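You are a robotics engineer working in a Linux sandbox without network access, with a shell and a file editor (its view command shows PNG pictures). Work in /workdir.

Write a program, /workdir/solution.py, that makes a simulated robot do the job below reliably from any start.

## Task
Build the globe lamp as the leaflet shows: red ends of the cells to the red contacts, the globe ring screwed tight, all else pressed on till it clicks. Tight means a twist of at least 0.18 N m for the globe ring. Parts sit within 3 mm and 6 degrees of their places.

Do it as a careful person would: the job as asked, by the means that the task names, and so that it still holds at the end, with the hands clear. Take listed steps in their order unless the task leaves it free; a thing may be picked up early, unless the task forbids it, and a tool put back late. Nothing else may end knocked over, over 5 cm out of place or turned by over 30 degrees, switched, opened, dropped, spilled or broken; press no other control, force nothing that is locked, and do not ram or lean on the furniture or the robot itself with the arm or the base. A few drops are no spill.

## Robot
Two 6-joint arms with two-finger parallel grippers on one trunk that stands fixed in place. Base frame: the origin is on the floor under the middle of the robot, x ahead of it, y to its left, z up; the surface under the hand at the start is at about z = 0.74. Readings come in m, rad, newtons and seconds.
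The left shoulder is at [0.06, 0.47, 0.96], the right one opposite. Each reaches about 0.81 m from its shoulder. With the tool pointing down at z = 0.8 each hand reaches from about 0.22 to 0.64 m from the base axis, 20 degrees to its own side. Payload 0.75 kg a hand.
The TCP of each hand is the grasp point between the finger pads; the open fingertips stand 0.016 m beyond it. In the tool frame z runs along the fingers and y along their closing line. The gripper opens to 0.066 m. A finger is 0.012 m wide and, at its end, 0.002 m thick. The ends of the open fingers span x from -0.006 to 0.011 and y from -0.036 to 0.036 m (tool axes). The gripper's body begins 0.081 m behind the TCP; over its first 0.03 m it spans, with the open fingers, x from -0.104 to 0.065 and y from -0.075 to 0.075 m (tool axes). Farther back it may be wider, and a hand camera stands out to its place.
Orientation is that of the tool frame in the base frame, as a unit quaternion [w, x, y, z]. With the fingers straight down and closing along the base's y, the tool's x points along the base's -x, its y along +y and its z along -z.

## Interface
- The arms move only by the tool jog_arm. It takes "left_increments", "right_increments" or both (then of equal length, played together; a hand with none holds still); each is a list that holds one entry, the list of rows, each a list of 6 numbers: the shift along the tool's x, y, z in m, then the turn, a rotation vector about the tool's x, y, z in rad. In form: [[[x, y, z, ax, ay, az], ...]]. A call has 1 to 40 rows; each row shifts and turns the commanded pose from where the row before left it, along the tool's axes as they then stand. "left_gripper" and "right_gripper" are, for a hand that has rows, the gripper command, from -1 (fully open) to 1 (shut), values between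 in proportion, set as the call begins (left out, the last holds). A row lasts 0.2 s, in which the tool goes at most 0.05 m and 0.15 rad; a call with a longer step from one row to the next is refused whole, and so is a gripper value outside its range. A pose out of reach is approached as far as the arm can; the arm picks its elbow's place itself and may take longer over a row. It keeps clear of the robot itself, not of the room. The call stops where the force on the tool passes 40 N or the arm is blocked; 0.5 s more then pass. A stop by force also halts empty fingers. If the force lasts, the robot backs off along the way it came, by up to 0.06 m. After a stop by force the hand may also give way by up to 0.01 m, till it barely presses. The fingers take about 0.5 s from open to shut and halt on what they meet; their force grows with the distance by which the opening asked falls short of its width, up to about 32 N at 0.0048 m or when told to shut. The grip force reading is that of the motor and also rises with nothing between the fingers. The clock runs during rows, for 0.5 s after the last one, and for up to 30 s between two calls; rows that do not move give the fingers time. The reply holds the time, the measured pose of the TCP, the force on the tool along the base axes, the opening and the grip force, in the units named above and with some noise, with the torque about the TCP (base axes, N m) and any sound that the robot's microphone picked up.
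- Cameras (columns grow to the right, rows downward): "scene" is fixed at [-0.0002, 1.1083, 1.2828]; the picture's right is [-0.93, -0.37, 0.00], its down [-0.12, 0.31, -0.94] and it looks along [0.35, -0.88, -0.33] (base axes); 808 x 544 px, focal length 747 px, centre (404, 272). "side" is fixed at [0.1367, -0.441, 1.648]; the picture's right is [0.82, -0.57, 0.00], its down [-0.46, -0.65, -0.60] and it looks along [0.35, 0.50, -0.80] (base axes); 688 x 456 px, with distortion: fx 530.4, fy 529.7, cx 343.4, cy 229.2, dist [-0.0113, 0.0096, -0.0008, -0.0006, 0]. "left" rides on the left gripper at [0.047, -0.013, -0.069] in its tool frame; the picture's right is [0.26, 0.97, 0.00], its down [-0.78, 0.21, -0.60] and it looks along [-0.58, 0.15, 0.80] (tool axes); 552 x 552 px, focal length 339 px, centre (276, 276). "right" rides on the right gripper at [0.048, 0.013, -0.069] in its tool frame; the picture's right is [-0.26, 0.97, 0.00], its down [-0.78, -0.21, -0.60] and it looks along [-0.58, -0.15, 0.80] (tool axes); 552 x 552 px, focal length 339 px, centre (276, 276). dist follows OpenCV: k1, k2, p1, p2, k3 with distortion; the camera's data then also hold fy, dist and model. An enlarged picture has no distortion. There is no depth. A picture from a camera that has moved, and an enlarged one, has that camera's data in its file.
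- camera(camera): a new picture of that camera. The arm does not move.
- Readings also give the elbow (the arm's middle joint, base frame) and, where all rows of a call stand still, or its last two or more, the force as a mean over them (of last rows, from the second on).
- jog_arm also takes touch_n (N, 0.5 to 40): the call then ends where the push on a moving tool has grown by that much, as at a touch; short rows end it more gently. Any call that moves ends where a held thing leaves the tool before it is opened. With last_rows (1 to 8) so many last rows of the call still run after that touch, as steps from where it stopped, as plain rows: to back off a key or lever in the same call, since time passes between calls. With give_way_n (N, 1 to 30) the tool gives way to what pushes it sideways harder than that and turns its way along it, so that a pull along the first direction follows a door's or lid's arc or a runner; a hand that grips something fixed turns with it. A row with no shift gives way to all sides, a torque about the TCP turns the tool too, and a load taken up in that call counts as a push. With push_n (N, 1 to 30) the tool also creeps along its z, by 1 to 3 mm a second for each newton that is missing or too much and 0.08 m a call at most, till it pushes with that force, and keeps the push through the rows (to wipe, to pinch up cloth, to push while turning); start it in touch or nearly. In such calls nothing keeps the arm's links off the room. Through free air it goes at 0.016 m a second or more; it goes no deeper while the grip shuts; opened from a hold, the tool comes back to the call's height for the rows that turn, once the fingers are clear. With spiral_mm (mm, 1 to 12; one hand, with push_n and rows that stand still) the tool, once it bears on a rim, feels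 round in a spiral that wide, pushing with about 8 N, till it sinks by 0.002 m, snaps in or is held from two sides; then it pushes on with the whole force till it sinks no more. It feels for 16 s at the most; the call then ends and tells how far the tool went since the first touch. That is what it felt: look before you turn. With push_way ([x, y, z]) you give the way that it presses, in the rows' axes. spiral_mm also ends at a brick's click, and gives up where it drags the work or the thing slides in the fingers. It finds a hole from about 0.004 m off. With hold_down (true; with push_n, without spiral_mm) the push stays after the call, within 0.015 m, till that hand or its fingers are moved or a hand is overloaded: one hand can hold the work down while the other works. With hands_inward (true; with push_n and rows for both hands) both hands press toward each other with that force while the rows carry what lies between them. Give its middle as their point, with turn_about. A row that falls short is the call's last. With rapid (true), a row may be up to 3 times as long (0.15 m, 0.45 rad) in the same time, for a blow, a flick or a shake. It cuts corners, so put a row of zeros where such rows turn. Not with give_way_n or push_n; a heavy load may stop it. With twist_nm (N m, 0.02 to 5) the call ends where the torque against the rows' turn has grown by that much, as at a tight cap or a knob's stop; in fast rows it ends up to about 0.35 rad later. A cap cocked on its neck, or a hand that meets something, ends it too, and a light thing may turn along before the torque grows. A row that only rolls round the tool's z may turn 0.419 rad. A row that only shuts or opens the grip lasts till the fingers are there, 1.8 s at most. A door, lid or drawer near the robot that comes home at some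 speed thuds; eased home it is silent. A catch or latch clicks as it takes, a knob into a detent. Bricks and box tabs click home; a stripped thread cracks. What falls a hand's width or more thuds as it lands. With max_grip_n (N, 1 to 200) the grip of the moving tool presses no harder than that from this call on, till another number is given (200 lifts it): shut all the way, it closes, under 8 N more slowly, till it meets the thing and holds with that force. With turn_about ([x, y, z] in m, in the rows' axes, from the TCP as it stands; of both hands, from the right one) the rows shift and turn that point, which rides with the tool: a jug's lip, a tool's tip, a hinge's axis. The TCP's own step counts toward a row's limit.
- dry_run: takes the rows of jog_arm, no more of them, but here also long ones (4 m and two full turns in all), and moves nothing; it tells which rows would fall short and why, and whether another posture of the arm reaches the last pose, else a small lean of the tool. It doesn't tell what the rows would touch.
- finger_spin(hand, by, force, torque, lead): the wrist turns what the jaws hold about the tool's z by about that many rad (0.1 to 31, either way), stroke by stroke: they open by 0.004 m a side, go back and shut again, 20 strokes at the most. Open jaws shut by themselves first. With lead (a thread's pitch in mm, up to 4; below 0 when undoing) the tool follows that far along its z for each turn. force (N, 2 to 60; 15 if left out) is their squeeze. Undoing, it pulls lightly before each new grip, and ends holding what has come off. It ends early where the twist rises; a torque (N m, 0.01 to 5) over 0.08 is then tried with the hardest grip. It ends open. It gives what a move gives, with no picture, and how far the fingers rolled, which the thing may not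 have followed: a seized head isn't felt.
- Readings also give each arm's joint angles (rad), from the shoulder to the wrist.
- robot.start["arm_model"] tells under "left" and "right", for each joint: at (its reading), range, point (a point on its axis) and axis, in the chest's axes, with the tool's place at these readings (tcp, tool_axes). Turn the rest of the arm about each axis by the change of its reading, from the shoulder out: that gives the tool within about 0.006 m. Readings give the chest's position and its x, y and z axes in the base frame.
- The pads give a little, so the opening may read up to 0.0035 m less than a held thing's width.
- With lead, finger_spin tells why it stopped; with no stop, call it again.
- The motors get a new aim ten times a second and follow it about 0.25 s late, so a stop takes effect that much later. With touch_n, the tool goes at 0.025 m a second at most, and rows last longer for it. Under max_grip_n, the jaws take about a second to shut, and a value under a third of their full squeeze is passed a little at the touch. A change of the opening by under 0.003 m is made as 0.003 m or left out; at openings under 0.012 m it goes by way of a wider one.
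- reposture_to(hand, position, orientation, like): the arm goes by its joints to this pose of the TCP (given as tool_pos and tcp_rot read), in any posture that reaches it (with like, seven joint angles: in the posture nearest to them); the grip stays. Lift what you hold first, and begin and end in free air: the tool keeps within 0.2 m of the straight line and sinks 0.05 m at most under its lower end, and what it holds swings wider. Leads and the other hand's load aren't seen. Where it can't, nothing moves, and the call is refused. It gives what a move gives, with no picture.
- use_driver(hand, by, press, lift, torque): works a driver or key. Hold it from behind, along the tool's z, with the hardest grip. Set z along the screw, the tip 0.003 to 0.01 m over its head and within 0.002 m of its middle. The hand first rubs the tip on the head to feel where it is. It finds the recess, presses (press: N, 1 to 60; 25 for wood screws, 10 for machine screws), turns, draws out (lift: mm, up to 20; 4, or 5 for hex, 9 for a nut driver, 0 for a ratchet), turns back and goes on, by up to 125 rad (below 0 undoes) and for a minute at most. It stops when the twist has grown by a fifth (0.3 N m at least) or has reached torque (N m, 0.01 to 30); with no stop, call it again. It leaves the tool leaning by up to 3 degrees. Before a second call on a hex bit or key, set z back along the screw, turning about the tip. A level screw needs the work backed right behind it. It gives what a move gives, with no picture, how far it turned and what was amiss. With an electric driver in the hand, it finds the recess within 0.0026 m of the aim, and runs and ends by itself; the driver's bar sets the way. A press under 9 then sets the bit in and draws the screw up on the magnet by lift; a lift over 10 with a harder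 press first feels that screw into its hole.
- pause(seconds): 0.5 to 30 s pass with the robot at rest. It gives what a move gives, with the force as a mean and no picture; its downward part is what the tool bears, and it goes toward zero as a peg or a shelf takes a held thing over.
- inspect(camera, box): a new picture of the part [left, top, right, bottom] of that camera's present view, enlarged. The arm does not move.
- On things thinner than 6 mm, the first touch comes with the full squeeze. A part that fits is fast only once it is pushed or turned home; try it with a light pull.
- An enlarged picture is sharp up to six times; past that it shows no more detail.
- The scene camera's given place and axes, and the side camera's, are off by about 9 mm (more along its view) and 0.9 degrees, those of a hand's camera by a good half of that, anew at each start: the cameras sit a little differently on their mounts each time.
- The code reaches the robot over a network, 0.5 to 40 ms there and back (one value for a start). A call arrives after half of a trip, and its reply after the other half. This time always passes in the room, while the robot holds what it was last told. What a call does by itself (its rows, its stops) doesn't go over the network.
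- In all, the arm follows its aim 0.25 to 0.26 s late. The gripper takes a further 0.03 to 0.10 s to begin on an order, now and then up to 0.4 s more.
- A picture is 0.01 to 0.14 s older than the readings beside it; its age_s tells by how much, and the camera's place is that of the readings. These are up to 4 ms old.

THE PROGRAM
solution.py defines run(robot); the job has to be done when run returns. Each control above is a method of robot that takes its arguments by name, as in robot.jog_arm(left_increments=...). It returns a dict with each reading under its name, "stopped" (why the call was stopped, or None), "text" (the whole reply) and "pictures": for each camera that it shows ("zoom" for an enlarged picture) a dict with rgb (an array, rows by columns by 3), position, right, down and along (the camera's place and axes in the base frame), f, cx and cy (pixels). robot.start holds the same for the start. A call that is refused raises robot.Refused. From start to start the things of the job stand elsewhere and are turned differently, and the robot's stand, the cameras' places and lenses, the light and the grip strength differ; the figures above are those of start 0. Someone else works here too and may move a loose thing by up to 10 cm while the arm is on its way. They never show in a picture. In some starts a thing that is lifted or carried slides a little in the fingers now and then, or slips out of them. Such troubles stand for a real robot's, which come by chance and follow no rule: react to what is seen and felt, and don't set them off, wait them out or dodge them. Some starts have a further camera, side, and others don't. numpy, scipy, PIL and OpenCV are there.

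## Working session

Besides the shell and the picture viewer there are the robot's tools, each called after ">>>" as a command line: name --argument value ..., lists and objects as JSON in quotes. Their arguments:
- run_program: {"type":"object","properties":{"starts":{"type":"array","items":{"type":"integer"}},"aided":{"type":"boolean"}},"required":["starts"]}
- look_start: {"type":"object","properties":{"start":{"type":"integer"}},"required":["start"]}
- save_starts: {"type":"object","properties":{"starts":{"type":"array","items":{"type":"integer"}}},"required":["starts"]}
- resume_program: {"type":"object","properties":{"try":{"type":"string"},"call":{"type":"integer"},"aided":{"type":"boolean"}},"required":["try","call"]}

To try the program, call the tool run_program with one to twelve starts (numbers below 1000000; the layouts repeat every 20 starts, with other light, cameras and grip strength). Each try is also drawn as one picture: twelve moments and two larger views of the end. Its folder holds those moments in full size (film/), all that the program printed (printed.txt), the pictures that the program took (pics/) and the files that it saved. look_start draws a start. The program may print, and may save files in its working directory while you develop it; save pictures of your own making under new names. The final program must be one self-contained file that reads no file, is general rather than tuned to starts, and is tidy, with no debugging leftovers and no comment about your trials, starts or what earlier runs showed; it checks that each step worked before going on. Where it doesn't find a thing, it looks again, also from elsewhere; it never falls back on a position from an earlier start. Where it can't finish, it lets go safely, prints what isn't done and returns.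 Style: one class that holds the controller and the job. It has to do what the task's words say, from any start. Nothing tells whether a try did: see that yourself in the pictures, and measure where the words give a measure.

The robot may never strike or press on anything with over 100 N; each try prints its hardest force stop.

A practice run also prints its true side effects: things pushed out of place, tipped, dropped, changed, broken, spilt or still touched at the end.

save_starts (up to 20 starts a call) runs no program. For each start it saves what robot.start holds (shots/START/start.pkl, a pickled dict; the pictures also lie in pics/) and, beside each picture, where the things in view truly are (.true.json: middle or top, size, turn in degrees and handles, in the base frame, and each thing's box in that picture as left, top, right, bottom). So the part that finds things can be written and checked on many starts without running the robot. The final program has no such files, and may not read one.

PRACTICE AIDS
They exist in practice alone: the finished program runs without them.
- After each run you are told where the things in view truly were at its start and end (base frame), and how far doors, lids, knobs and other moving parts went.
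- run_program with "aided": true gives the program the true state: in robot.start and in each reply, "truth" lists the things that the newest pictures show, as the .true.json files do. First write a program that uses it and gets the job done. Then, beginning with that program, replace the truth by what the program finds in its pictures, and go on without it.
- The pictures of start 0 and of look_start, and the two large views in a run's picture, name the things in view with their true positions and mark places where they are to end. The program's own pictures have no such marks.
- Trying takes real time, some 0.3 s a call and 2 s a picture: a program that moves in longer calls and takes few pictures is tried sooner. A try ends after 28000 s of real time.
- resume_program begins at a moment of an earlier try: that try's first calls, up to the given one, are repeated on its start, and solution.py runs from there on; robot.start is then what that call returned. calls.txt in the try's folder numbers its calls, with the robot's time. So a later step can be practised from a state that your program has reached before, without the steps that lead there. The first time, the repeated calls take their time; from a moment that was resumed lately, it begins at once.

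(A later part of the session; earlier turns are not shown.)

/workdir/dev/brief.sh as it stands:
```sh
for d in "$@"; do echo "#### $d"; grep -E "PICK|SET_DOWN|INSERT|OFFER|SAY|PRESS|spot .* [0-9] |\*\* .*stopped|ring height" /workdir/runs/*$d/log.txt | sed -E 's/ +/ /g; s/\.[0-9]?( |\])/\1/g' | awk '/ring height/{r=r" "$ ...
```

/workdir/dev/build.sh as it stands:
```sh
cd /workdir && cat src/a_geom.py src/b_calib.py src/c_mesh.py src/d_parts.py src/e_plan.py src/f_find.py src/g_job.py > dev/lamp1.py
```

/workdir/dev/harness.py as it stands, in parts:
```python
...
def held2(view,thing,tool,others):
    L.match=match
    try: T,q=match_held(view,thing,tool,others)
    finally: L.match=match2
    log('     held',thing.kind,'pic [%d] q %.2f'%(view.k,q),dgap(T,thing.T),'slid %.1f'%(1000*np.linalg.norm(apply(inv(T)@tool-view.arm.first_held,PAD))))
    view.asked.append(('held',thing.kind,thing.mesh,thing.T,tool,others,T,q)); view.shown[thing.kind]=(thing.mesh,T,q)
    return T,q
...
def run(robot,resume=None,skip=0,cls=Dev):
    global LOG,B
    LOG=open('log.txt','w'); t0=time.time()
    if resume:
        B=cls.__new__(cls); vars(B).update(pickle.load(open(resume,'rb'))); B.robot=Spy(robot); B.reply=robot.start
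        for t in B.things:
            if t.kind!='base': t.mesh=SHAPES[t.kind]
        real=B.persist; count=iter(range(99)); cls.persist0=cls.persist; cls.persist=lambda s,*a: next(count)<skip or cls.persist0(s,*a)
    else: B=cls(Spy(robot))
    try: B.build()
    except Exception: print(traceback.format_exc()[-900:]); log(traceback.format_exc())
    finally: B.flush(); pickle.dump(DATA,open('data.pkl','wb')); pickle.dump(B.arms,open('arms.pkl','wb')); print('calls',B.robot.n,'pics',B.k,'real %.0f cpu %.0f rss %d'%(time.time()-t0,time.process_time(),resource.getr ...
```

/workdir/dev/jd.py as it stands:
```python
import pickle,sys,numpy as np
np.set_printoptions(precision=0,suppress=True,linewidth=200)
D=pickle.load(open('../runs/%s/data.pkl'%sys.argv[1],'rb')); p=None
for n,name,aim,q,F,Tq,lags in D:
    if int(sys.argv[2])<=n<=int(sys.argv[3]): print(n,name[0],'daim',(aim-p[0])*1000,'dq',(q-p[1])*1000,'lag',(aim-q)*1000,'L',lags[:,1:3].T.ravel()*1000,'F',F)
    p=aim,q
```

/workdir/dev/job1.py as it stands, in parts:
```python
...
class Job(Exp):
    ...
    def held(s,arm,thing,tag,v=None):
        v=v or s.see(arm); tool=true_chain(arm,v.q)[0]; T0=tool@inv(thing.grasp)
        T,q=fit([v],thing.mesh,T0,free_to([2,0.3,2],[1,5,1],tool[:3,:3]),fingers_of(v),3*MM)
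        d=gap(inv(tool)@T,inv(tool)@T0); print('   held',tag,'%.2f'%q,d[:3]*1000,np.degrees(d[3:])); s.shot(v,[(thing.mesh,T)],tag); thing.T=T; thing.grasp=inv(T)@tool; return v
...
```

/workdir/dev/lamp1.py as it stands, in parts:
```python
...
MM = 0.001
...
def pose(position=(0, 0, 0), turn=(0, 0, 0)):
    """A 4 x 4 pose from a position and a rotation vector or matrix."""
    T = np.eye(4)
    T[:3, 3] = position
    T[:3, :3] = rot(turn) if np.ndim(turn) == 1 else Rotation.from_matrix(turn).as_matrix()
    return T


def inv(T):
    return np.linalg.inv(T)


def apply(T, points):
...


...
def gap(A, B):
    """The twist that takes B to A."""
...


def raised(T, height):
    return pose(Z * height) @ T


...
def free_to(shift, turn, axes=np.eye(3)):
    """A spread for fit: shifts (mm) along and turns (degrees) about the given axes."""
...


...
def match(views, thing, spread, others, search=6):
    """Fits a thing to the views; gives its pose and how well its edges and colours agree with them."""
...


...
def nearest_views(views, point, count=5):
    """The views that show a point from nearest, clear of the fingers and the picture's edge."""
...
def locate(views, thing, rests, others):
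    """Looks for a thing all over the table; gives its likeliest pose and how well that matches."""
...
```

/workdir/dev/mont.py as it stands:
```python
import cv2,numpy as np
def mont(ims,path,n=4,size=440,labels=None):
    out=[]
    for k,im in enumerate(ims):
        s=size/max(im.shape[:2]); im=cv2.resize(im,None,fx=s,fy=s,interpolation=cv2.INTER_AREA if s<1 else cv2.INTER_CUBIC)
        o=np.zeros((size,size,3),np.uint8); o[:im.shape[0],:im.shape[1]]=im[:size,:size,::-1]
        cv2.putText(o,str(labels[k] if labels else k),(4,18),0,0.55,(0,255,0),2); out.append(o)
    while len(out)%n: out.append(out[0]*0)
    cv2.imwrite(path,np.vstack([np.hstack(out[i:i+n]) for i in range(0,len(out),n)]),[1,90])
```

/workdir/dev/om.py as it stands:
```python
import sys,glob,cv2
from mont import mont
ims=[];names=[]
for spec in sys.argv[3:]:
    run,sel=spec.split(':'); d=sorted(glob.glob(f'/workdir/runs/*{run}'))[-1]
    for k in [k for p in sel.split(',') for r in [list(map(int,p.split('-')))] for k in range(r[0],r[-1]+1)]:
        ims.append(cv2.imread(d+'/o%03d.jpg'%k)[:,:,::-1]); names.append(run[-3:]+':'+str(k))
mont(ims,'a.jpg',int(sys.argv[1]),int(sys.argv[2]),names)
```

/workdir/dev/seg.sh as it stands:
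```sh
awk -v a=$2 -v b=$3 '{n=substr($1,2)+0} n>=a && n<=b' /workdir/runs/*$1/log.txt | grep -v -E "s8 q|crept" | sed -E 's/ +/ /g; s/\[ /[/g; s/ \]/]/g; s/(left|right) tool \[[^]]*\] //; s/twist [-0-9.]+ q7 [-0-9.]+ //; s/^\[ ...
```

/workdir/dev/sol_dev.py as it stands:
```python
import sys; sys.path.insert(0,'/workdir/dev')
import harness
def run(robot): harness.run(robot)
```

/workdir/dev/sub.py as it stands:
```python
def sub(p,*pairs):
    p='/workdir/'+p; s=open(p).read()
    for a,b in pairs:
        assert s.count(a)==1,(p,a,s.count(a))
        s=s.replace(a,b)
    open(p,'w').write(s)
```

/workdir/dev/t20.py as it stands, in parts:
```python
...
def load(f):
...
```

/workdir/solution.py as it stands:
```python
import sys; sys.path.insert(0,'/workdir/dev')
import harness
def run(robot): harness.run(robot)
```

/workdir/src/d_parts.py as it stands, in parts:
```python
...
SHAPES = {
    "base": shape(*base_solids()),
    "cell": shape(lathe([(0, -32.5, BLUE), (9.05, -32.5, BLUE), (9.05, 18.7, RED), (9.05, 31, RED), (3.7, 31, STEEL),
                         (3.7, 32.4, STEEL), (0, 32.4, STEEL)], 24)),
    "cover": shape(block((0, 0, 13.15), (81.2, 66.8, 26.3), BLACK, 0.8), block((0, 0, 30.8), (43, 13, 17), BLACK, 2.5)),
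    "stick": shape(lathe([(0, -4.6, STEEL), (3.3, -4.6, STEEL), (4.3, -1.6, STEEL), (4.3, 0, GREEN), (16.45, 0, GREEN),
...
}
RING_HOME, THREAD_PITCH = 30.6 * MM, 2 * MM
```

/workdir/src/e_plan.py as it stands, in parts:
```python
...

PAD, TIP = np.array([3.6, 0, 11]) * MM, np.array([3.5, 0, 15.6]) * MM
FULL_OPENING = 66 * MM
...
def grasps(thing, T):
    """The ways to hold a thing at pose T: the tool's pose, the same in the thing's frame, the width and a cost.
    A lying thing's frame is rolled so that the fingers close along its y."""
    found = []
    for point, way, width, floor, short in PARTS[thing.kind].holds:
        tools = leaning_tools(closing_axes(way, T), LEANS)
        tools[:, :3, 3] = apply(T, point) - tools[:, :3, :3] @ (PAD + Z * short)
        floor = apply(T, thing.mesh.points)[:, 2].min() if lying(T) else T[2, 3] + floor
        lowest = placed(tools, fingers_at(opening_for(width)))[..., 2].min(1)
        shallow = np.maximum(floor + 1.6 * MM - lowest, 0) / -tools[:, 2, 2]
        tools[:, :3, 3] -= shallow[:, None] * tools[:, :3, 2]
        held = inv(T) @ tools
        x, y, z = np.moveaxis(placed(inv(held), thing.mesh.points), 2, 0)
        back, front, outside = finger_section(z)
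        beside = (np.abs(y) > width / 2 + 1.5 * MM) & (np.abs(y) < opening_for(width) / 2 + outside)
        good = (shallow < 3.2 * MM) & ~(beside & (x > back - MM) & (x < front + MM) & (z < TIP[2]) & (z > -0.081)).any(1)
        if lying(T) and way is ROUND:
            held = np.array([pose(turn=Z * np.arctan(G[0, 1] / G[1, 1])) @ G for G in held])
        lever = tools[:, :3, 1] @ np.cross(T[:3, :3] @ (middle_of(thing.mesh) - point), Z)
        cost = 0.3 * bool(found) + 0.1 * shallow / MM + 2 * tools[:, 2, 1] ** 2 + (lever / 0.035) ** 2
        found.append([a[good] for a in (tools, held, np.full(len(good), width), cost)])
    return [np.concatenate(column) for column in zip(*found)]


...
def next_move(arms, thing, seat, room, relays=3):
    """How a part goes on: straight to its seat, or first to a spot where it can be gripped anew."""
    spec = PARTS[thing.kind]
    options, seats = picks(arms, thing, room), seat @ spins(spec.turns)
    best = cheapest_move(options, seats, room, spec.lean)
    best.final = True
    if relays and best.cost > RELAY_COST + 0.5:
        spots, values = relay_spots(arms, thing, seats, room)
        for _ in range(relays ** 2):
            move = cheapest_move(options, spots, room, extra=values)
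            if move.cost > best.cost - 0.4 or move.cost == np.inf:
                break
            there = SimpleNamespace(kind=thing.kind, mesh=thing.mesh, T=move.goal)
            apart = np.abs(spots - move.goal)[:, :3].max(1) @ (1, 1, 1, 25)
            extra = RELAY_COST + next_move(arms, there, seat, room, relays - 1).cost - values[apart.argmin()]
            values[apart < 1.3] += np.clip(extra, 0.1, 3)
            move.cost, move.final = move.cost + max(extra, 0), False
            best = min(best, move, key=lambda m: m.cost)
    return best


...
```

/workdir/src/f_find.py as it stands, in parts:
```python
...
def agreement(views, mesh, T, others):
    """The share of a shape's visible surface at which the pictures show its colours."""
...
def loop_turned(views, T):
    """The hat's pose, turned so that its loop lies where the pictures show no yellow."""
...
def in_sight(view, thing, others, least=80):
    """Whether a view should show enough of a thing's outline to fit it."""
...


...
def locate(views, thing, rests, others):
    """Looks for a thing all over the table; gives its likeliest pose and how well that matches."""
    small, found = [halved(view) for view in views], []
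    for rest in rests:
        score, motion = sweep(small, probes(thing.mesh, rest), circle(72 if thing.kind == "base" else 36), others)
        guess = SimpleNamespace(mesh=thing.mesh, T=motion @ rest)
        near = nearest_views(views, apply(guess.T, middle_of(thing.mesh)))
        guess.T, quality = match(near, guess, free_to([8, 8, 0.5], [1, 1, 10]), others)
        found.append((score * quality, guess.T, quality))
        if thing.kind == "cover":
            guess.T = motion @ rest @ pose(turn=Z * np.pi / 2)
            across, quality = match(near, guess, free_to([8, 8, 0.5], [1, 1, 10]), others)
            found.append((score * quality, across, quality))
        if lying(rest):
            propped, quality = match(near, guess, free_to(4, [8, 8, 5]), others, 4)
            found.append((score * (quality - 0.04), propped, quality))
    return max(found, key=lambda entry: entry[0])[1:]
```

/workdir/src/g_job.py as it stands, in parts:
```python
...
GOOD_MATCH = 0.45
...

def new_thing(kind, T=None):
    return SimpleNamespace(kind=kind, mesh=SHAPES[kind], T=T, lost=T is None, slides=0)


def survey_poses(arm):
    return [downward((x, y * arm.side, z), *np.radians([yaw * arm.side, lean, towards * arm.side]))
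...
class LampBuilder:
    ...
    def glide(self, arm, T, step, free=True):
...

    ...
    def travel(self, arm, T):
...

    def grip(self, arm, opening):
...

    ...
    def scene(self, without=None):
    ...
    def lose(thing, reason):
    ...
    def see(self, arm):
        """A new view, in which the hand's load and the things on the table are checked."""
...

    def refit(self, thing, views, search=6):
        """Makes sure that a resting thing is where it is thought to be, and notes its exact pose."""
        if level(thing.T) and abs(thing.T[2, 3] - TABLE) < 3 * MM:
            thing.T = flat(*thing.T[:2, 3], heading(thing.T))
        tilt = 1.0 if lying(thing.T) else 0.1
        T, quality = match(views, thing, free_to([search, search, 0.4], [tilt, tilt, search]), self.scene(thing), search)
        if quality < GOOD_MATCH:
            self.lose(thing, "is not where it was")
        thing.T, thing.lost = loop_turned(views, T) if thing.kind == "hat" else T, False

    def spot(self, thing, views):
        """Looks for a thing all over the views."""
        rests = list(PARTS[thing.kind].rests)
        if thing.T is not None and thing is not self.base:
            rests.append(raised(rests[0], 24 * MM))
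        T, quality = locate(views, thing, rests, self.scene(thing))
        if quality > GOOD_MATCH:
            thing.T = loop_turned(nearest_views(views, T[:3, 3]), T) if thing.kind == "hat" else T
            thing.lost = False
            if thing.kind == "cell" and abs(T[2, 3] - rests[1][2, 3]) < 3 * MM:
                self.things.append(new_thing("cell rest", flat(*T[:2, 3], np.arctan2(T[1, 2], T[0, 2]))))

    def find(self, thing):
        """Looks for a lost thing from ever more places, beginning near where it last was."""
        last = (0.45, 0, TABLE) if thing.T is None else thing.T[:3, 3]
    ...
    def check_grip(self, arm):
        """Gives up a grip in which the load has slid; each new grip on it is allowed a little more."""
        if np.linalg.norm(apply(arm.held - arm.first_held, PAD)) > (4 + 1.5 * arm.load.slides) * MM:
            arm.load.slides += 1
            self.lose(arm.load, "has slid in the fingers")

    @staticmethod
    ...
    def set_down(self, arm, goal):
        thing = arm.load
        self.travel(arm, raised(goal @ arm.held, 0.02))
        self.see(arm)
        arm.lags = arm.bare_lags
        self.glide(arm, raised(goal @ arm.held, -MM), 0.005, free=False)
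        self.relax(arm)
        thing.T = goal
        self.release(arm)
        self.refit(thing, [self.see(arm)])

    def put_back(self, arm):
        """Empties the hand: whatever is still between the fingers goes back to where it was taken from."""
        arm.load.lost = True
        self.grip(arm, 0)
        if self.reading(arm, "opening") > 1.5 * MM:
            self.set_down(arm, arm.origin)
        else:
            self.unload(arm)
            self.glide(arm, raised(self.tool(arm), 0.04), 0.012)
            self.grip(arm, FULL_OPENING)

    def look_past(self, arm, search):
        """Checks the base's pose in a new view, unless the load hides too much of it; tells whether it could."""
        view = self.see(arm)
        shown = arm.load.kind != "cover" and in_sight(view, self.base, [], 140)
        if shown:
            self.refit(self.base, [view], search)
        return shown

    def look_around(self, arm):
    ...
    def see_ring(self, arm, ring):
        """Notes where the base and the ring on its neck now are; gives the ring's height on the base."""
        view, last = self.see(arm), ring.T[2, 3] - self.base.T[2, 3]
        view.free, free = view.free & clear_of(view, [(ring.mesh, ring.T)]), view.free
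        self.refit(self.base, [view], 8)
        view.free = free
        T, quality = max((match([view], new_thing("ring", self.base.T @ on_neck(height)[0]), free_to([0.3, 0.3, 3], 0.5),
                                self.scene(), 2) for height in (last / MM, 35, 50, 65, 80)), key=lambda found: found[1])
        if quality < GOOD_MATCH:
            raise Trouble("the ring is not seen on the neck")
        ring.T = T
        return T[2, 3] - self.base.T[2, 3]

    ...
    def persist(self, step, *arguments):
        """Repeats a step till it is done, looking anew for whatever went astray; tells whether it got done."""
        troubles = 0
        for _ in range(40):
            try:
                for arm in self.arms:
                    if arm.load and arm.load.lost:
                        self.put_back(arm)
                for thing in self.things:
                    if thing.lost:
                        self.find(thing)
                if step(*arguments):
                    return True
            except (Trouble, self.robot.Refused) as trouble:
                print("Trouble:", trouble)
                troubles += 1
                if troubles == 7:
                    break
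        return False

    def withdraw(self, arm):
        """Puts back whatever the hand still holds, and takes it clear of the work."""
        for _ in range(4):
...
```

View /workdir/dev/a.jpg

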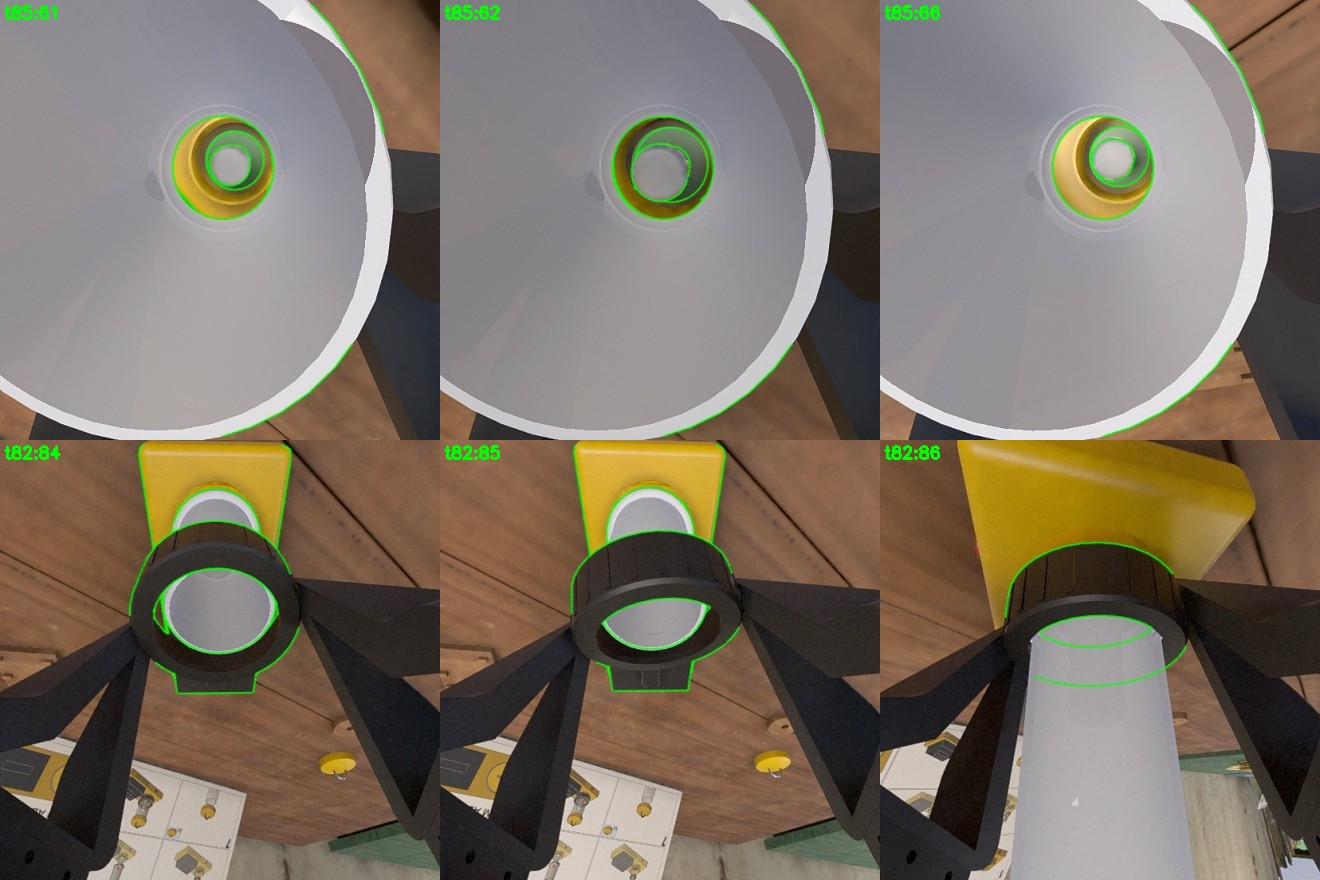

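```bash
cd /workdir/dev; sh seg.sh 036_start82 419 447 | cut -c1-130; python3 jd.py 036_start82 425 427;  python3 jd.py 036_start82 434 446; grep -h "\*\*" ../runs/036_start82/log.txt | grep -v snap | cut -c1-420 | tail -4
```

```text
419 held ring pic [91] q 0.86 [1.4 1.6 1.4] [0.4 -0.2 -0.1] slid 2.5
419 INSERT ring right lean 8 [340.8 -276.7 35.3] tilt 0.1 yaw 0.3
421 held ring pic [92] q 0.79 [0.1 0. -0.1] [0.1 -0. -0.4] slid 2.5
421 match base pic [92] s6 q 0.62 col 0.80 [-4.9 -5.7 -0.3] [-0. -0. 3.4]
424 held ring pic [93] q 0.84 [-1.1 -1. 2.1] [-4.8 3.7 0.4] slid 3.6
424 match base pic [93] s2 q 0.59 col 0.71 [-0.2 0.1 -0.4] [-0. -0. 0.1]
426 ** jog_arm {'stopped in row 2 (right hand)': 'the force on the tool passed its limit at 40 N (the readings are from after the 
426 SAY Trouble: stopped in row 2 (right hand): the force on the tool passed its limit at 40 N (the readings are from after the st
426 INSERT ring right lean 14 [337.2 -284.8 35.7] tilt 0.0 yaw 3.8
428 held ring pic [94] q 0.83 [-0.9 -0.6 0.6] [-5.3 7.9 0.4] slid 3.7
428 match base pic [94] s6 q 0.67 col 0.76 [1.1 -0.2 -0.3] [0. 0. -0.7]
431 held ring pic [95] q 0.51 [1. 0.7 -2.3] [0.4 -1.1 0.] slid 2.3
431 match base pic [95] s2 q 0.55 col 0.78 [-0.7 0.6 -0.5] [0. -0. 0.6]
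434 ** jog_arm {'stopped in row 2 (right hand)': 'the force on the tool passed its limit at 40 N (the readings are from after the 
434 SAY Trouble: stopped in row 2 (right hand): the force on the tool passed its limit at 40 N (the readings are from after the st
434 SET_DOWN ring right lean 22 [335. -25. 0.] tilt 0.0 yaw 30.0
436 held ring pic [96] q 0.65 [0.4 0.9 1.2] [-47. 30.8 2.4] slid 9.4
440 ** jog_arm {'right hand out of reach, approached as far as the arm can': "row 38 (row 38: the arm would meet the robot's body;
443 ** jog_arm {'right hand out of reach, approached as far as the arm can': 'row 7 (row 7: joint 2 at its end (1 is at the should
447 match ring pic [97] s6 q 0.00 col 0.00 [1. -0.5 -0.] [0. 0. -0.4]
447 LOSE ring is not where it was
447 SAY Trouble: the ring is not where it was
425 r daim [ -19.  -81.   88.   68. -147.  -58.] dq [ -20.  -53.   81.   70. -141.  -61.] lag [  3.   6.  28.  14. -20.   4.] L [-22.  29.  -4.  17.] F [ 6.  4. 15.]
426 r daim [ -7.  -3. -23. -24.   1.  -6.] dq [ -4.   2.   5. -10. -19.  -1.] lag [0. 0. 0. 0. 0. 0.] L [-2. 48.  2. 24.] F [-1. -2.  2.]
427 r daim [12. 15. -4. 16. 87. 26.] dq [  8. -13. -16.  19.  96.  19.] lag [ 4. 28. 12. -3. -9.  7.] L [-2. 48.  2. 24.] F [ 2.  1. 16.]
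434 r daim [ -7. -58. -37. -21. -24. -19.] dq [ 0.  0.  2. -8. -2. -0.] lag [0. 0. 0. 0. 0. 0.] L [-5. 55.  9. 33.] F [-4. -3. -2.]
435 r daim [ 439.  745. -684.   30.   60.   -9.] dq [ 436.  710. -696.   30.   91.   -2.] lag [  3.  35.  12.   0. -30.  -7.] L [-5. 55.  9. 33.] F [-4. -4. 25.]
442 r daim [   -2.   239.   398.  1627.   765. -2987.] dq [  -92.    78.   -63.   655.   539. -1290.] lag [   93.   196.   474.   973.   195. -1704.] L [-44.  -0.  -1.  17.] F [20.  4. 26.]
443 r daim [  -81.   136. -1118. -1166.   416.  2339.] dq [  12.  332. -644. -194.  611.  635.] lag [0. 0. 0. 0. 0. 0.] L [-44.  -0.  -1.  17.] F [16. 16. -0.]
444 r daim [0. 0. 0. 0. 0. 0.] dq [ 2. -6.  3.  2.  2.  0.] lag [-2.  6. -3. -2. -2. -0.] L [-44.  -0.  -1.  17.] F [-7. -9.  6.]
445 r daim [-24.   6. -84.   7.  73.  16.] dq [-13.  -4. -36.  10.  41.   3.] lag [-13.  16. -51.  -4.  30.  12.] L [-44.  -0.  -1.  17.] F [ -9. -12.  -0.]
446 r daim [0. 0. 0. 0. 0. 0.] dq [-0. -0. -0.  0.  0.  0.] lag [-13.  16. -51.  -5.  30.  12.] L [-44.  13. -39. -20.] F [ -9. -12.  -0.]
[426 758]    ** jog_arm {'stopped in row 2 (right hand)': 'the force on the tool passed its limit at 40 N (the readings are from after the stop); the commanded pose is now the measured one'}
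[434 782]    ** jog_arm {'stopped in row 2 (right hand)': 'the force on the tool passed its limit at 40 N (the readings are from after the stop); the commanded pose is now the measured one'}
[440 818]    ** jog_arm {'right hand out of reach, approached as far as the arm can': "row 38 (row 38: the arm would meet the robot's body; short by 0.004 m and 0.017 rad)"}
[443 840]    ** jog_arm {'right hand out of reach, approached as far as the arm can': 'row 7 (row 7: joint 2 at its end (1 is at the shoulder); short by 0.021 m and 0.105 rad)', 'stopped in row 7 (right hand)': 'the force on the tool passed its limit at 40 N (the readings are from after the stop); the commanded pose is now the measured one'}
```

```bash
cd /workdir/runs; for d in 03[1-6]_*; do [ -f $d/log.txt ] && awk -v d=$d '/INSERT globe/{on=1; s=s" L"$7} on&&/match base/{x=$0; sub(/.*pic /,"",x); n=(x~/^\[[0-9]+,/)?"two":""; sub(/.* q /,"",x); split(x,a," "); s=s" "n a[1]} on&&/OFFER/{s=s" O"$4} /mount \(.ring/{on=0} END{print substr(d,10),s}' $d/log.txt | cut -c1-90; done | sort -k2.2n | awk 'NF>1' | tail -22
```

```text
47  L0 0.93 0.97 O1.0 0.90
49  L1 0.87 0.95 O0.9 0.84
53  L16 0.76 0.79 O0.0 0.93
57  L24 0.67 0.76 O0.0 0.87
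58  L24 0.83 0.88 O2.0 0.95
59  L16 0.79 0.89 O1.7 0.92
61  L31 0.73 0.66 O-0.1 0.96
61  L32 0.67 0.62 O0.1 0.97
62  L1 0.99 0.99 O0.8 0.93
68  L31 0.74 0.57 O0.2 0.95
68  L31 0.82 0.66 L32 0.83 0.64 O-0.4 0.91
70  L8 0.93 0.91 O-0.2 0.93
78  L24 0.83 0.86 O0.5 0.94
79  L15 0.83 0.84 O0.7 0.93
80  L0 0.98 0.98 O0.1 0.91
81  L31 0.78 0.74 O-0.4 0.97
82  L0 0.99 0.99 O1.2 0.93
83  L24 0.82 0.87 O-0.2 0.97
84  L1 0.86 0.93 O1.3 0.85
85  L24 0.62 0.33 L23 0.42 L23 0.60 0.41 L24 0.43 L24 0.47 0.38 L23 0.40 L24 0.49 0.44
86  L40 0.75 0.86 O0.4 0.95
87  L1 0.96 0.95 O0.7 0.89
```

```bash
cd /workdir/dev; A=""; for d in 035_start68 035_start61 035_start79 036_start83 036_start86 034_start57; do k=$(awk '/INSERT globe/{on=1} on&&/match base.* s2 /{x=$0; sub(/.*pic \[/,"",x); print x+0; exit}' ../runs/$d/log.txt); A="$A $d:$k-$k"; done; python3 om.py 3 330 $A
```

```text
(no output)
```

View /workdir/dev/a.jpg

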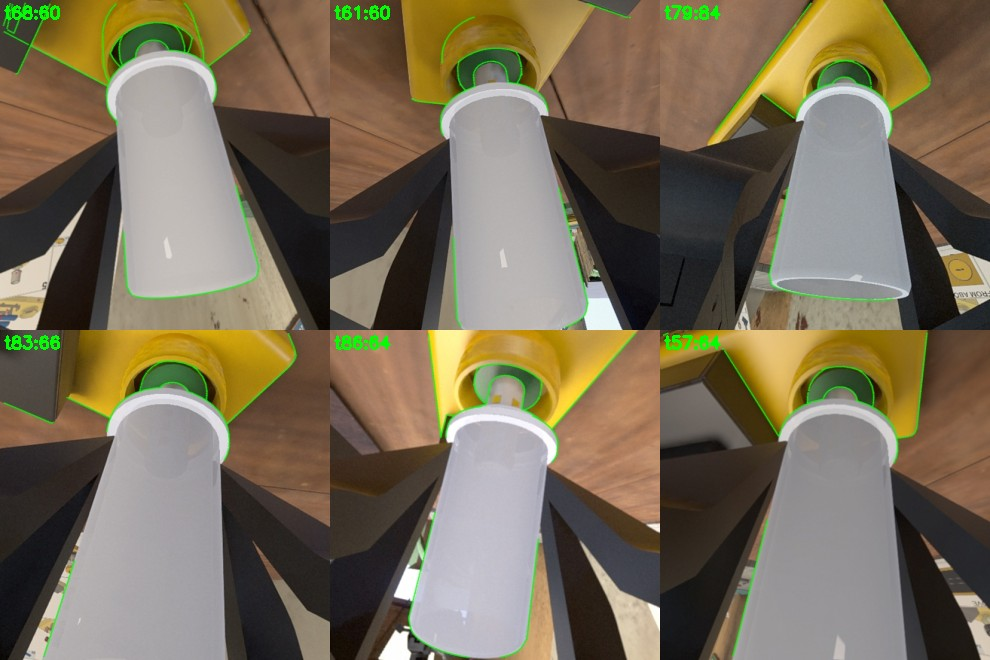

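```bash
cd /workdir/dev; cat > p.py <<'E'
from sub import sub
sub('src/e_plan.py',
('''        cost = 0.3 * bool(found) + 0.1 * shallow / MM + 2 * tools[:, 2, 1] ** 2 + (lever / 0.035) ** 2
''','''        blinding = ((x > LENS[0] - 0.011) & (np.hypot(x - LENS[0], z - LENS[2]) < 0.04)).any(1)
        cost = 0.3 * bool(found) + 0.1 * shallow / MM + 2 * tools[:, 2, 1] ** 2 + (lever / 0.035) ** 2 + 2.5 * blinding
        for failed in thing.failed_grips:
            cost += 0.3 * (np.abs(held[:, 2, :3] - failed[2, :3]).max(1) < 0.1)
'''),
('''PAD, TIP = np.array([3.6, 0, 11]) * MM, np.array([3.5, 0, 15.6]) * MM''','''PAD, TIP, LENS = np.array([(3.6, 0, 11), (3.5, 0, 15.6), (47, 0, -69)]) * MM'''),
('''            there = SimpleNamespace(kind=thing.kind, mesh=thing.mesh, T=move.goal)
''','''            there = new_thing(thing.kind, move.goal)
'''))
sub('src/d_parts.py',
('''RING_HOME, THREAD_PITCH = 30.6 * MM, 2 * MM
''','''RING_HOME, THREAD_PITCH = 30.6 * MM, 2 * MM


def new_thing(kind, T=None):
    return SimpleNamespace(kind=kind, mesh=SHAPES[kind], T=T, lost=T is None, failed_grips=[])
'''))
sub('src/f_find.py',
('''            found.append((score * (quality - 0.04), propped, quality))
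''','''            found.append((score * (quality - 0.04), propped, quality))
'''))
sub('src/g_job.py',
('''def new_thing(kind, T=None):
    return SimpleNamespace(kind=kind, mesh=SHAPES[kind], T=T, lost=T is None, slides=0)


''','''def slip_of(arm):
    """How far the pads have slid and turned on the load since it was gripped, in the tool's axes."""
    return gap(inv(arm.first_held) @ arm.held @ pose(PAD), pose(PAD))


def unswung(arm):
    """The tool's pose on its load once the table has turned that back in the fingers."""
    slip = slip_of(arm)
    return arm.first_held @ pose(PAD + slip[:3], np.clip(slip[3:], -0.1, 0.1)) @ pose(-PAD)


'''),
('''        """Gives up a grip in which the load has slid; each new grip on it is allowed a little more."""
        if np.linalg.norm(apply(arm.held - arm.first_held, PAD)) > (4 + 1.5 * arm.load.slides) * MM:
            arm.load.slides += 1
            self.lose(arm.load, "has slid in the fingers")
''','''        """Gives up a grip in which the load has slid or swung; each new grip on it may slide a little more."""
        slip = slip_of(arm)
        if np.linalg.norm(slip[:3]) > (4.5 + 1.5 * len(arm.load.failed_grips)) * MM or abs(slip[4]) > 0.17:
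            self.lose(arm.load, "has moved in the fingers")
'''),
('''        self.travel(arm, raised(goal @ arm.held, 0.02))
        self.see(arm)
        arm.lags = arm.bare_lags
        self.glide(arm, raised(goal @ arm.held, -MM), 0.005, free=False)
''','''        self.travel(arm, raised(goal @ unswung(arm), 0.02))
        self.see(arm)
        arm.lags = arm.bare_lags
        self.glide(arm, raised(goal @ unswung(arm), -MM), 0.005, free=False)
'''),
('''        arm.load.lost = True
        self.grip(arm, 0)
''','''        arm.load.lost = True
        arm.load.failed_grips.append(arm.first_held)
        self.grip(arm, 0)
'''),
('''        view = self.see(arm)
        shown = arm.load.kind != "cover" and in_sight(view, self.base, [], 140)
        if shown:
            self.refit(self.base, [view], search)
        return shown
''','''        view, base = self.see(arm), self.base
        if arm.load.kind == "cover" or not in_sight(view, base, [], 140):
            return False
        if self.fits(base, [view], search):
            return True
        if agreement([view], base.mesh, base.T, []) < GOOD_MATCH:
            self.lose(base, "is not where it was")
        return False
'''),
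('''    def refit(self, thing, views, search=6):
        """Makes sure that a resting thing is where it is thought to be, and notes its exact pose."""
''','''    def fits(self, thing, views, search):
        """Whether a resting thing is seen within so many mm of where it is thought to be; notes its exact pose."""
'''),
('''        if quality < GOOD_MATCH:
            self.lose(thing, "is not where it was")
        thing.T, thing.lost = loop_turned(views, T) if thing.kind == "hat" else T, False
''','''        if quality > GOOD_MATCH:
            thing.T, thing.lost = loop_turned(views, T) if thing.kind == "hat" else T, False
        return quality > GOOD_MATCH

    def refit(self, thing, views, search=6):
        if not self.fits(thing, views, search):
            self.lose(thing, "is not where it was")
'''),
('''(last / MM, 35, 50, 65, 80))''','''(last / MM, *range(35, 101, 13)))'''),
('''                troubles += 1
                if troubles == 7:
                    break
''','''                troubles += 1
                if troubles == 10:
                    break
                for arm in self.arms:
                    if arm.load and troubles % 2 == 0:
                        arm.load.lost = True
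'''),
('''        """Repeats a step till it is done, looking anew for whatever went astray; tells whether it got done."""''',
'''        """Repeats a step till it is done, looking anew for whatever went astray and, after every second trouble,
        taking a new grip. Tells whether the step got done."""'''),
)
E
python3 p.py; sh build.sh; sed -i "s/'slid %.1f'%(1000\*np.linalg.norm(apply(inv(T)@tool-view.arm.first_held,PAD)))/'slid %.1f swung %.0f'%(1000*np.linalg.norm(apply(inv(T)@tool-view.arm.first_held,PAD)),np.degrees(rotvec(inv(view.arm.first_held)@inv(T)@tool)[1]))/" harness.py; sed -i "s/            if t.kind!='base': t.mesh=SHAPES\[t.kind\]/            vars(t).setdefault('failed_grips',[])\n&/" harness.py; grep -c swung harness.py; grep "checkpoint" ../runs/036_start85/log.txt | tail -1;  python3 -c "import lamp1"; grep -h "held base" ../runs/03[56]*/log.txt | sed -E 's/.*\] \[/[/; s/ +/ /g' | tr '\n' ';'
```

```text
1
[279 448] ========== mount ('globe',) checkpoint 279
[-0.9 -1.8 -0.4] slid 0.4;[-0.1 0.1 -0.4] slid 0.6;[-1.1 -0.1 0.6] slid 0.7;[ 0. 0. -0.1] slid 0.6;[-0.9 -0.6 -0.3] slid 0.6;[ 1.4 3.4 -1.4] slid 1.2;[-0.2 -0.4 -0.4] slid 1.9;[ 4.1 10.6 -3.7] slid 1.8;[ 0.1 -0.9 -0.4] slid 0.8;[-0.2 -0.1 -0. ] slid 0.7;[-0.8 -1.3 -1.4] slid 1.0;[-0.1 0.1 -0.2] slid 1.0;[0.3 0.1 0.2] slid 0.8;[ 0. -0.1 -0. ] slid 0.8;[-0.5 0.1 0.1] slid 0.5;[-0. 0.1 -0. ] slid 0.5;[-0.4 -0.6 -0.7] slid 0.5;[-0.3 0.5 0. ] slid 0.6;[ 0.2 -0.3 0.1] slid 1.2;[0. 0. 0.] slid 1.3;[0.1 0.4 0.4] slid 0.4;[-0.1 -0.3 -0. ] slid 0.4;[-1.1 -0.2 -0.3] slid 0.5;[ 0. -0.5 0.1] slid 0.2;
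```

```bash
cd /workdir/dev; cat > p.py <<'E'
from sub import sub
sub('src/g_job.py',
('''each new grip on it may slide a little more."""
        slip = slip_of(arm)
        if np.linalg.norm(slip[:3]) > (4.5 + 1.5 * len(arm.load.failed_grips)) * MM or abs(slip[4]) > 0.17:
''','''each new grip on it is allowed a little more."""
        slip = slip_of(arm) / (1 + len(arm.load.failed_grips) / 3)
        if np.linalg.norm(slip[:3]) > 4.5 * MM or abs(slip[4]) > 0.17:
'''),
('''        T, quality = locate(views, thing, rests, self.scene(thing))
''','''        T, quality = locate(views, thing, rests, self.scene(thing))
        if quality < GOOD_MATCH and thing.T is not None:
            T, quality = match(nearest_views(views, thing.T[:3, 3]), thing, free_to(6, 12), self.scene(thing), 8)
'''),
('''        """Looks for a thing all over the views."""''','''        """Looks for a thing all over the views: on the table, on the base, or askew where it last was."""'''))
E
python3 p.py; sh build.sh; cp sol_dev.py ../solution.py
```

```text
(no output)
```

>>> run_program --starts '[82,85,88,89,90,91]'

```text
start 82: the program ran to its end; ended at 1021 s after 534 calls; force stops 0; side effects: none; picture: runs/037_start82/film.png
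truly, at the start (base frame, m): lamp base middle [0.487, -0.21, 0.761], turned 5.0 degrees; lamp globe middle [0.344, -0.127, 0.78], turned 131.0 degrees; lamp cell middle [0.547, -0.368, 0.757], turned -67.0 degrees; lamp cell middle [0.587, -0.351, 0.757], turned -67.0 degrees; cell cover middle [0.536, -0.519, 0.759], turned -101.0 degrees; light stick middle [0.521, -0.101, 0.753], turned 103.0 degrees; globe ring middle [0.326, 0.163, 0.749], turned -108.0 degrees; lamp hat middle [0.551, 0.077, 0.756], turned 122.0 degrees; wooden ring middle [0.465, 0.005, 0.745], turned -96.0 degrees; cell rest middle [0.566, -0.36, 0.746], turned -67.0 degrees
truly, at the end (base frame, m): lamp base middle [0.324, -0.021, 0.761], turned -58.0 degrees; lamp globe middle [0.298, 0.021, 0.817], turned 23.0 degrees; lamp cell middle [0.359, -0.044, 0.776], turned -58.0 degrees; lamp cell middle [0.33, -0.062, 0.776], turned -58.0 degrees; cell cover middle [0.345, -0.053, 0.784], turned -58.0 degrees; light stick middle [0.298, 0.021, 0.791], turned -70.0 degrees; globe ring middle [0.298, 0.022, 0.779], turned -123.0 degrees; lamp hat middle [0.298, 0.021, 0.865], turned 122.0 degrees; cell rest middle [0.566, -0.36, 0.746], turned -67.0 degrees
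Trouble: the cell slipped out of the fingers
The lamp is built.
calls 534 pics 104 real 1757 cpu 228 rss 457

start 85: the program ran to its end; ended at 906 s after 494 calls; force stops 0; side effects: none; picture: runs/037_start85/film.png
truly, at the start (base frame, m): lamp base middle [0.543, -0.01, 0.761], turned 44.0 degrees; lamp globe middle [0.3, 0.079, 0.78], turned 46.0 degrees; lamp cell middle [0.439, -0.186, 0.757], turned -99.0 degrees; lamp cell middle [0.482, -0.193, 0.757], turned -99.0 degrees; cell cover middle [0.367, -0.022, 0.759], turned -64.0 degrees; light stick middle [0.56, 0.17, 0.753], turned -77.0 degrees; globe ring middle [0.527, 0.284, 0.749], turned 88.0 degrees; lamp hat middle [0.412, 0.274, 0.756], turned 114.0 degrees; cell rest middle [0.459, -0.189, 0.746], turned -99.0 degrees; wooden ring middle [0.423, 0.166, 0.745], turned -86.0 degrees
truly, at the end (base frame, m): lamp base middle [0.307, -0.232, 0.761], turned -90.0 degrees; lamp globe middle [0.308, -0.182, 0.817], turned 17.0 degrees; lamp cell middle [0.291, -0.27, 0.777], turned -90.0 degrees; lamp cell middle [0.325, -0.27, 0.776], turned -90.0 degrees; cell cover middle [0.308, -0.27, 0.784], turned -90.0 degrees; light stick middle [0.308, -0.182, 0.791], turned 66.0 degrees; globe ring middle [0.308, -0.182, 0.779], turned -19.0 degrees; lamp hat middle [0.308, -0.182, 0.865], turned 91.0 degrees; cell rest middle [0.459, -0.189, 0.746], turned -99.0 degrees; wooden ring middle [0.423, 0.166, 0.745], turned -86.0 degrees
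The lamp is built.
calls 494 pics 95 real 1603 cpu 203 rss 456

start 88: the program ran to its end; ended at 956 s after 526 calls; force stops 0; side effects: none; picture: runs/037_start88/film.png
truly, at the start (base frame, m): lamp base middle [0.445, 0.046, 0.761], turned -169.0 degrees; lamp globe middle [0.617, -0.082, 0.78], turned -134.0 degrees; lamp cell middle [0.426, -0.215, 0.757], turned -60.0 degrees; lamp cell middle [0.464, -0.193, 0.757], turned -60.0 degrees; cell cover middle [0.62, -0.235, 0.759], turned 47.0 degrees; light stick middle [0.556, 0.157, 0.753], turned 169.0 degrees; globe ring middle [0.395, 0.277, 0.749], turned -151.0 degrees; lamp hat middle [0.548, 0.325, 0.756], turned -158.0 degrees; wooden ring middle [0.441, 0.161, 0.745], turned -87.0 degrees; cell rest middle [0.444, -0.205, 0.746], turned -60.0 degrees
truly, at the end (base frame, m): lamp base middle [0.338, 0.013, 0.761], turned -83.0 degrees; lamp globe middle [0.333, 0.063, 0.817], turned -101.0 degrees; lamp cell middle [0.326, -0.026, 0.777], turned -83.0 degrees; lamp cell middle [0.36, -0.022, 0.776], turned -83.0 degrees; cell cover middle [0.343, -0.024, 0.784], turned -83.0 degrees; light stick middle [0.332, 0.063, 0.791], turned 40.0 degrees; globe ring middle [0.332, 0.063, 0.779], turned -179.0 degrees; lamp hat middle [0.333, 0.063, 0.865], turned 98.0 degrees; cell rest middle [0.443, -0.205, 0.746], turned -61.0 degrees
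Trouble: the cover has moved in the fingers
Trouble: the cover slipped out of the fingers
The lamp is built.
calls 526 pics 99 real 1628 cpu 199 rss 457

start 89: the program ran to its end; ended at 990 s after 515 calls; force stops 0; side effects: none; picture: runs/037_start89/film.png
truly, at the start (base frame, m): lamp base middle [0.505, 0.105, 0.761], turned 146.0 degrees; lamp globe middle [0.52, 0.286, 0.78], turned -87.0 degrees; lamp cell middle [0.494, -0.114, 0.757], turned -64.0 degrees; lamp cell middle [0.534, -0.095, 0.757], turned -64.0 degrees; cell cover middle [0.645, -0.144, 0.759], turned -71.0 degrees; light stick middle [0.603, 0.43, 0.753], turned -169.0 degrees; globe ring middle [0.325, 0.366, 0.749], turned 125.0 degrees; lamp hat middle [0.657, 0.127, 0.756], turned 62.0 degrees; wooden ring middle [0.454, 0.261, 0.745], turned -83.0 degrees; cell rest middle [0.512, -0.105, 0.746], turned -64.0 degrees
truly, at the end (base frame, m): lamp base middle [0.337, 0.034, 0.761], turned -89.0 degrees; lamp globe middle [0.337, 0.084, 0.817], turned -99.0 degrees; lamp cell middle [0.356, -0.003, 0.776], turned -88.0 degrees; lamp cell middle [0.322, -0.004, 0.776], turned -88.0 degrees; cell cover middle [0.339, -0.004, 0.784], turned -88.0 degrees; light stick middle [0.337, 0.084, 0.79], turned 33.0 degrees; globe ring middle [0.337, 0.084, 0.779], turned 45.0 degrees; lamp hat middle [0.337, 0.084, 0.865], turned -87.0 degrees; wooden ring middle [0.454, 0.261, 0.745], turned -83.0 degrees
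Trouble: the base is not where it was
Trouble: the globe has moved in the fingers
Trouble: the hat is not where it was
The lamp is built.
calls 515 pics 103 real 1721 cpu 218 rss 457

start 90: the program ran to its end; ended at 1219 s after 650 calls; force stops 0; side effects: none; picture: runs/037_start90/film.png
truly, at the start (base frame, m): lamp base middle [0.53, -0.094, 0.761], turned 61.0 degrees; lamp globe middle [0.374, -0.19, 0.78], turned 175.0 degrees; lamp cell middle [0.426, -0.313, 0.757], turned -85.0 degrees; lamp cell middle [0.47, -0.309, 0.757], turned -85.0 degrees; cell cover middle [0.266, -0.409, 0.759], turned 172.0 degrees; light stick middle [0.358, -0.088, 0.753], turned 129.0 degrees; globe ring middle [0.686, 0.183, 0.749], turned 139.0 degrees; lamp hat middle [0.554, 0.077, 0.756], turned -111.0 degrees; cell rest middle [0.447, -0.311, 0.746], turned -85.0 degrees; wooden ring middle [0.477, 0.076, 0.745], turned -105.0 degrees; lamp leaflet middle [0.734, -0.155, 0.873], turned -109.0 degrees
truly, at the end (base frame, m): lamp base middle [0.476, -0.143, 0.761], turned 90.0 degrees; lamp globe middle [0.476, -0.193, 0.817], turned -176.0 degrees; lamp cell middle [0.493, -0.105, 0.777], turned 90.0 degrees; lamp cell middle [0.459, -0.105, 0.776], turned 90.0 degrees; cell cover middle [0.476, -0.105, 0.784], turned 90.0 degrees; light stick middle [0.475, -0.193, 0.79], turned -102.0 degrees; globe ring middle [0.475, -0.193, 0.779], turned 86.0 degrees; lamp hat middle [0.476, -0.193, 0.865], turned -91.0 degrees; cell rest middle [0.447, -0.311, 0.746], turned -85.0 degrees
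Trouble: the stick is not seen in the fingers
Trouble: the stick doesn't enter its seat
Trouble: the hat is not where it was
The lamp is built.
calls 650 pics 120 real 2110 cpu 272 rss 456

start 91: the program ran to its end; ended at 876 s after 449 calls; force stops 0; side effects: none; picture: runs/037_start91/film.png
truly, at the start (base frame, m): lamp base middle [0.487, 0.175, 0.761], turned 98.0 degrees; lamp globe middle [0.573, 0.361, 0.78], turned 177.0 degrees; lamp cell middle [0.463, -0.016, 0.757], turned -79.0 degrees; lamp cell middle [0.506, -0.007, 0.757], turned -79.0 degrees; cell cover middle [0.331, 0.046, 0.759], turned 180.0 degrees; light stick middle [0.508, 0.442, 0.753], turned -87.0 degrees; globe ring middle [0.295, 0.164, 0.749], turned -36.0 degrees; lamp hat middle [0.328, 0.497, 0.756], turned -43.0 degrees; wooden ring middle [0.379, 0.302, 0.745], turned -79.0 degrees; cell rest middle [0.483, -0.012, 0.746], turned -79.0 degrees; lamp leaflet middle [0.754, 0.108, 0.873], turned -77.0 degrees
truly, at the end (base frame, m): lamp base middle [0.472, 0.18, 0.761], turned 2.0 degrees; lamp globe middle [0.423, 0.178, 0.817], turned 141.0 degrees; lamp cell middle [0.51, 0.199, 0.776], turned 3.0 degrees; lamp cell middle [0.511, 0.165, 0.776], turned 3.0 degrees; cell cover middle [0.51, 0.182, 0.784], turned -177.0 degrees; light stick middle [0.422, 0.178, 0.791], turned -124.0 degrees; globe ring middle [0.422, 0.178, 0.779], turned 78.0 degrees; lamp hat middle [0.423, 0.178, 0.865], turned -176.0 degrees; wooden ring middle [0.379, 0.302, 0.745], turned -79.0 degrees
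Trouble: the cell slipped out of the fingers
The lamp is built.
calls 449 pics 94 real 1613 cpu 226 rss 457
```

```bash
cd /workdir/dev; sh brief.sh 037_start90 | grep -A100 -m1 "PICK stick" | grep -B100 -m1 "PICK globe"; grep "held stick" ../runs/037_start90/log.txt | sed -E 's/ +/ /g; s/\[[^]]*\] \[[^]]*\] slid/slid/'; for d in 82 88 91; do grep -h -B4 -A3 "left the tool" ../runs/037_start$d/log.txt | grep -E "PICK|INSERT|shut|left the" | cut -c1-100; grep -h "spot .* [38] " ../runs/037_start$d/log.txt; done
```

```text
[209 355] PICK stick right cost 4 w 17 lean 0>1 [379 -85 17] tilt 101 yaw -177 -> [ 310 -275 16] tilt 100 yaw -60.0
[222 389] SET_DOWN stick right lean 1 [ 310 -275 16] tilt 100 yaw -60.0
[231 423] PICK stick right cost 2 w 17 lean 40>62 [ 313 -272 16] tilt 101 yaw -64 -> [ 486 -175 30] tilt 0 yaw 104.9
[242 442] INSERT stick right lean 61 [ 486 -175 30] tilt 0 yaw 104.9
[256 475] OFFER 4 
[258 477] SAY Trouble: the stick is not seen in the fingers
[259 481] SET_DOWN stick right lean 41 [ 313 -272 16] tilt 101 yaw -64.3
[268 502] PICK stick right cost 3 w 17 lean 48>55 [ 322 -270 15] tilt 102 yaw -69 -> [ 486 -173 30] tilt 0 yaw 90.0
[280 522] INSERT stick right lean 53 [ 486 -173 30] tilt 0 yaw 90.0
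[296 553] OFFER 11 
[308 570] OFFER 8 
[327 593] OFFER 0 
[329 598] SAY Trouble: the stick doesn't enter its seat
[330 599] SET_DOWN stick right lean 49 [ 323 -271 17 ] tilt 101 yaw -68.9
[339 621] PICK stick right cost 3 w 17 lean 40>62 [ 320 -273 17] tilt 101 yaw -69 -> [ 482 -176 29] tilt 0 yaw 101.9
[350 640] INSERT stick right lean 61 [ 482 -176 29] tilt 0 yaw 101.9
[369 678] OFFER -0 clicked
[374 687] PICK globe right cost 0 w 42 lean 0>0 [ 374 -188 0] tilt 0 yaw -81 -> [ 481 -189 37] tilt 0 yaw -78.1
[222 389] held stick pic [52] q 0.58 slid 1.7 swung 0
[225 414] held stick pic [53] q 0.56 slid 1.7 swung 0
[242 442] held stick pic [57] q 0.76 slid 0.6 swung 0
[245 453] held stick pic [58] q 0.54 slid 2.2 swung 0
[248 461] held stick pic [59] q 0.62 slid 2.7 swung 1
[258 477] held stick pic [60] q 0.11 slid 3.6 swung -0
[280 522] held stick pic [65] q 0.51 slid 1.6 swung -2
[283 535] held stick pic [66] q 0.78 slid 0.6 swung -0
[286 541] held stick pic [67] q 0.68 slid 0.7 swung -0
[298 555] held stick pic [68] q 0.53 slid 1.3 swung 0
[310 571] held stick pic [69] q 0.57 slid 4.3 swung 0
[328 593] held stick pic [70] q 0.58 slid 13.6 swung -2
[350 640] held stick pic [75] q 0.78 slid 0.4 swung 1
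[353 651] held stick pic [76] q 0.59 slid 0.5 swung 2
[356 660] held stick pic [77] q 0.63 slid 1.0 swung 2
[100 243]    shut right tool [ 549.6 -361.9   28.4] F [7.8 2.7 5.2] open 17.0
[102 245] INSERT cell right lean 0 [368.1 -51.   35.8] tilt 89.9 yaw -59.1
[103 245]    ** jog_arm {'stopped in row 11 (right hand)': 'the held thing left the tool; the comman
[104 250]    shut right tool [ 476.  -238.6   76.6] F [-0.6 -1.2  0.3] open 0.0
[59 161]   spot globe 3 LOST
[71 188]   spot globe 8 [ 259.7 -114.5    0.4] tilt 0.3 yaw -126.9
[112 270]   spot cell 3 [ 496.6 -291.2    8.7] tilt 90.0 yaw -63.8
[183 334]    shut right tool [ 615.5 -240.6   45.2] F [-9.7 -4.1  4.3] open 12.8
[185 335] INSERT cover right lean 24 [334.5 -31.1  24.1] tilt 0.0 yaw 91.1
[188 341]    ** jog_arm {'stopped in row 1 (right hand)': 'the held thing left the tool; the command
[189 344]    shut right tool [335.2 -36.  108.2] F [-5.  -5.4 -2.4] open 0.0
[198 367]   spot cover 3 [334.7 -32.5  32.3] tilt 13.6 yaw 89.2
[116 242]    shut left tool [510.6  -4.2  30.2] F [0.8 0.7 3.8] open 17.1
[118 244] INSERT cell left lean 23 [517.9 161.1  36.1] tilt 90.0 yaw -0.5
[119 244]    ** jog_arm {'stopped in row 19 (left hand)': 'the held thing left the tool; the command
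[120 250]    shut left tool [512.3 102.6  83.6] F [-5.1  4.4 -0.5] open 0.0
[130 272]   spot cell 3 [524.2 105.4   9. ] tilt 89.7 yaw -38.5
```

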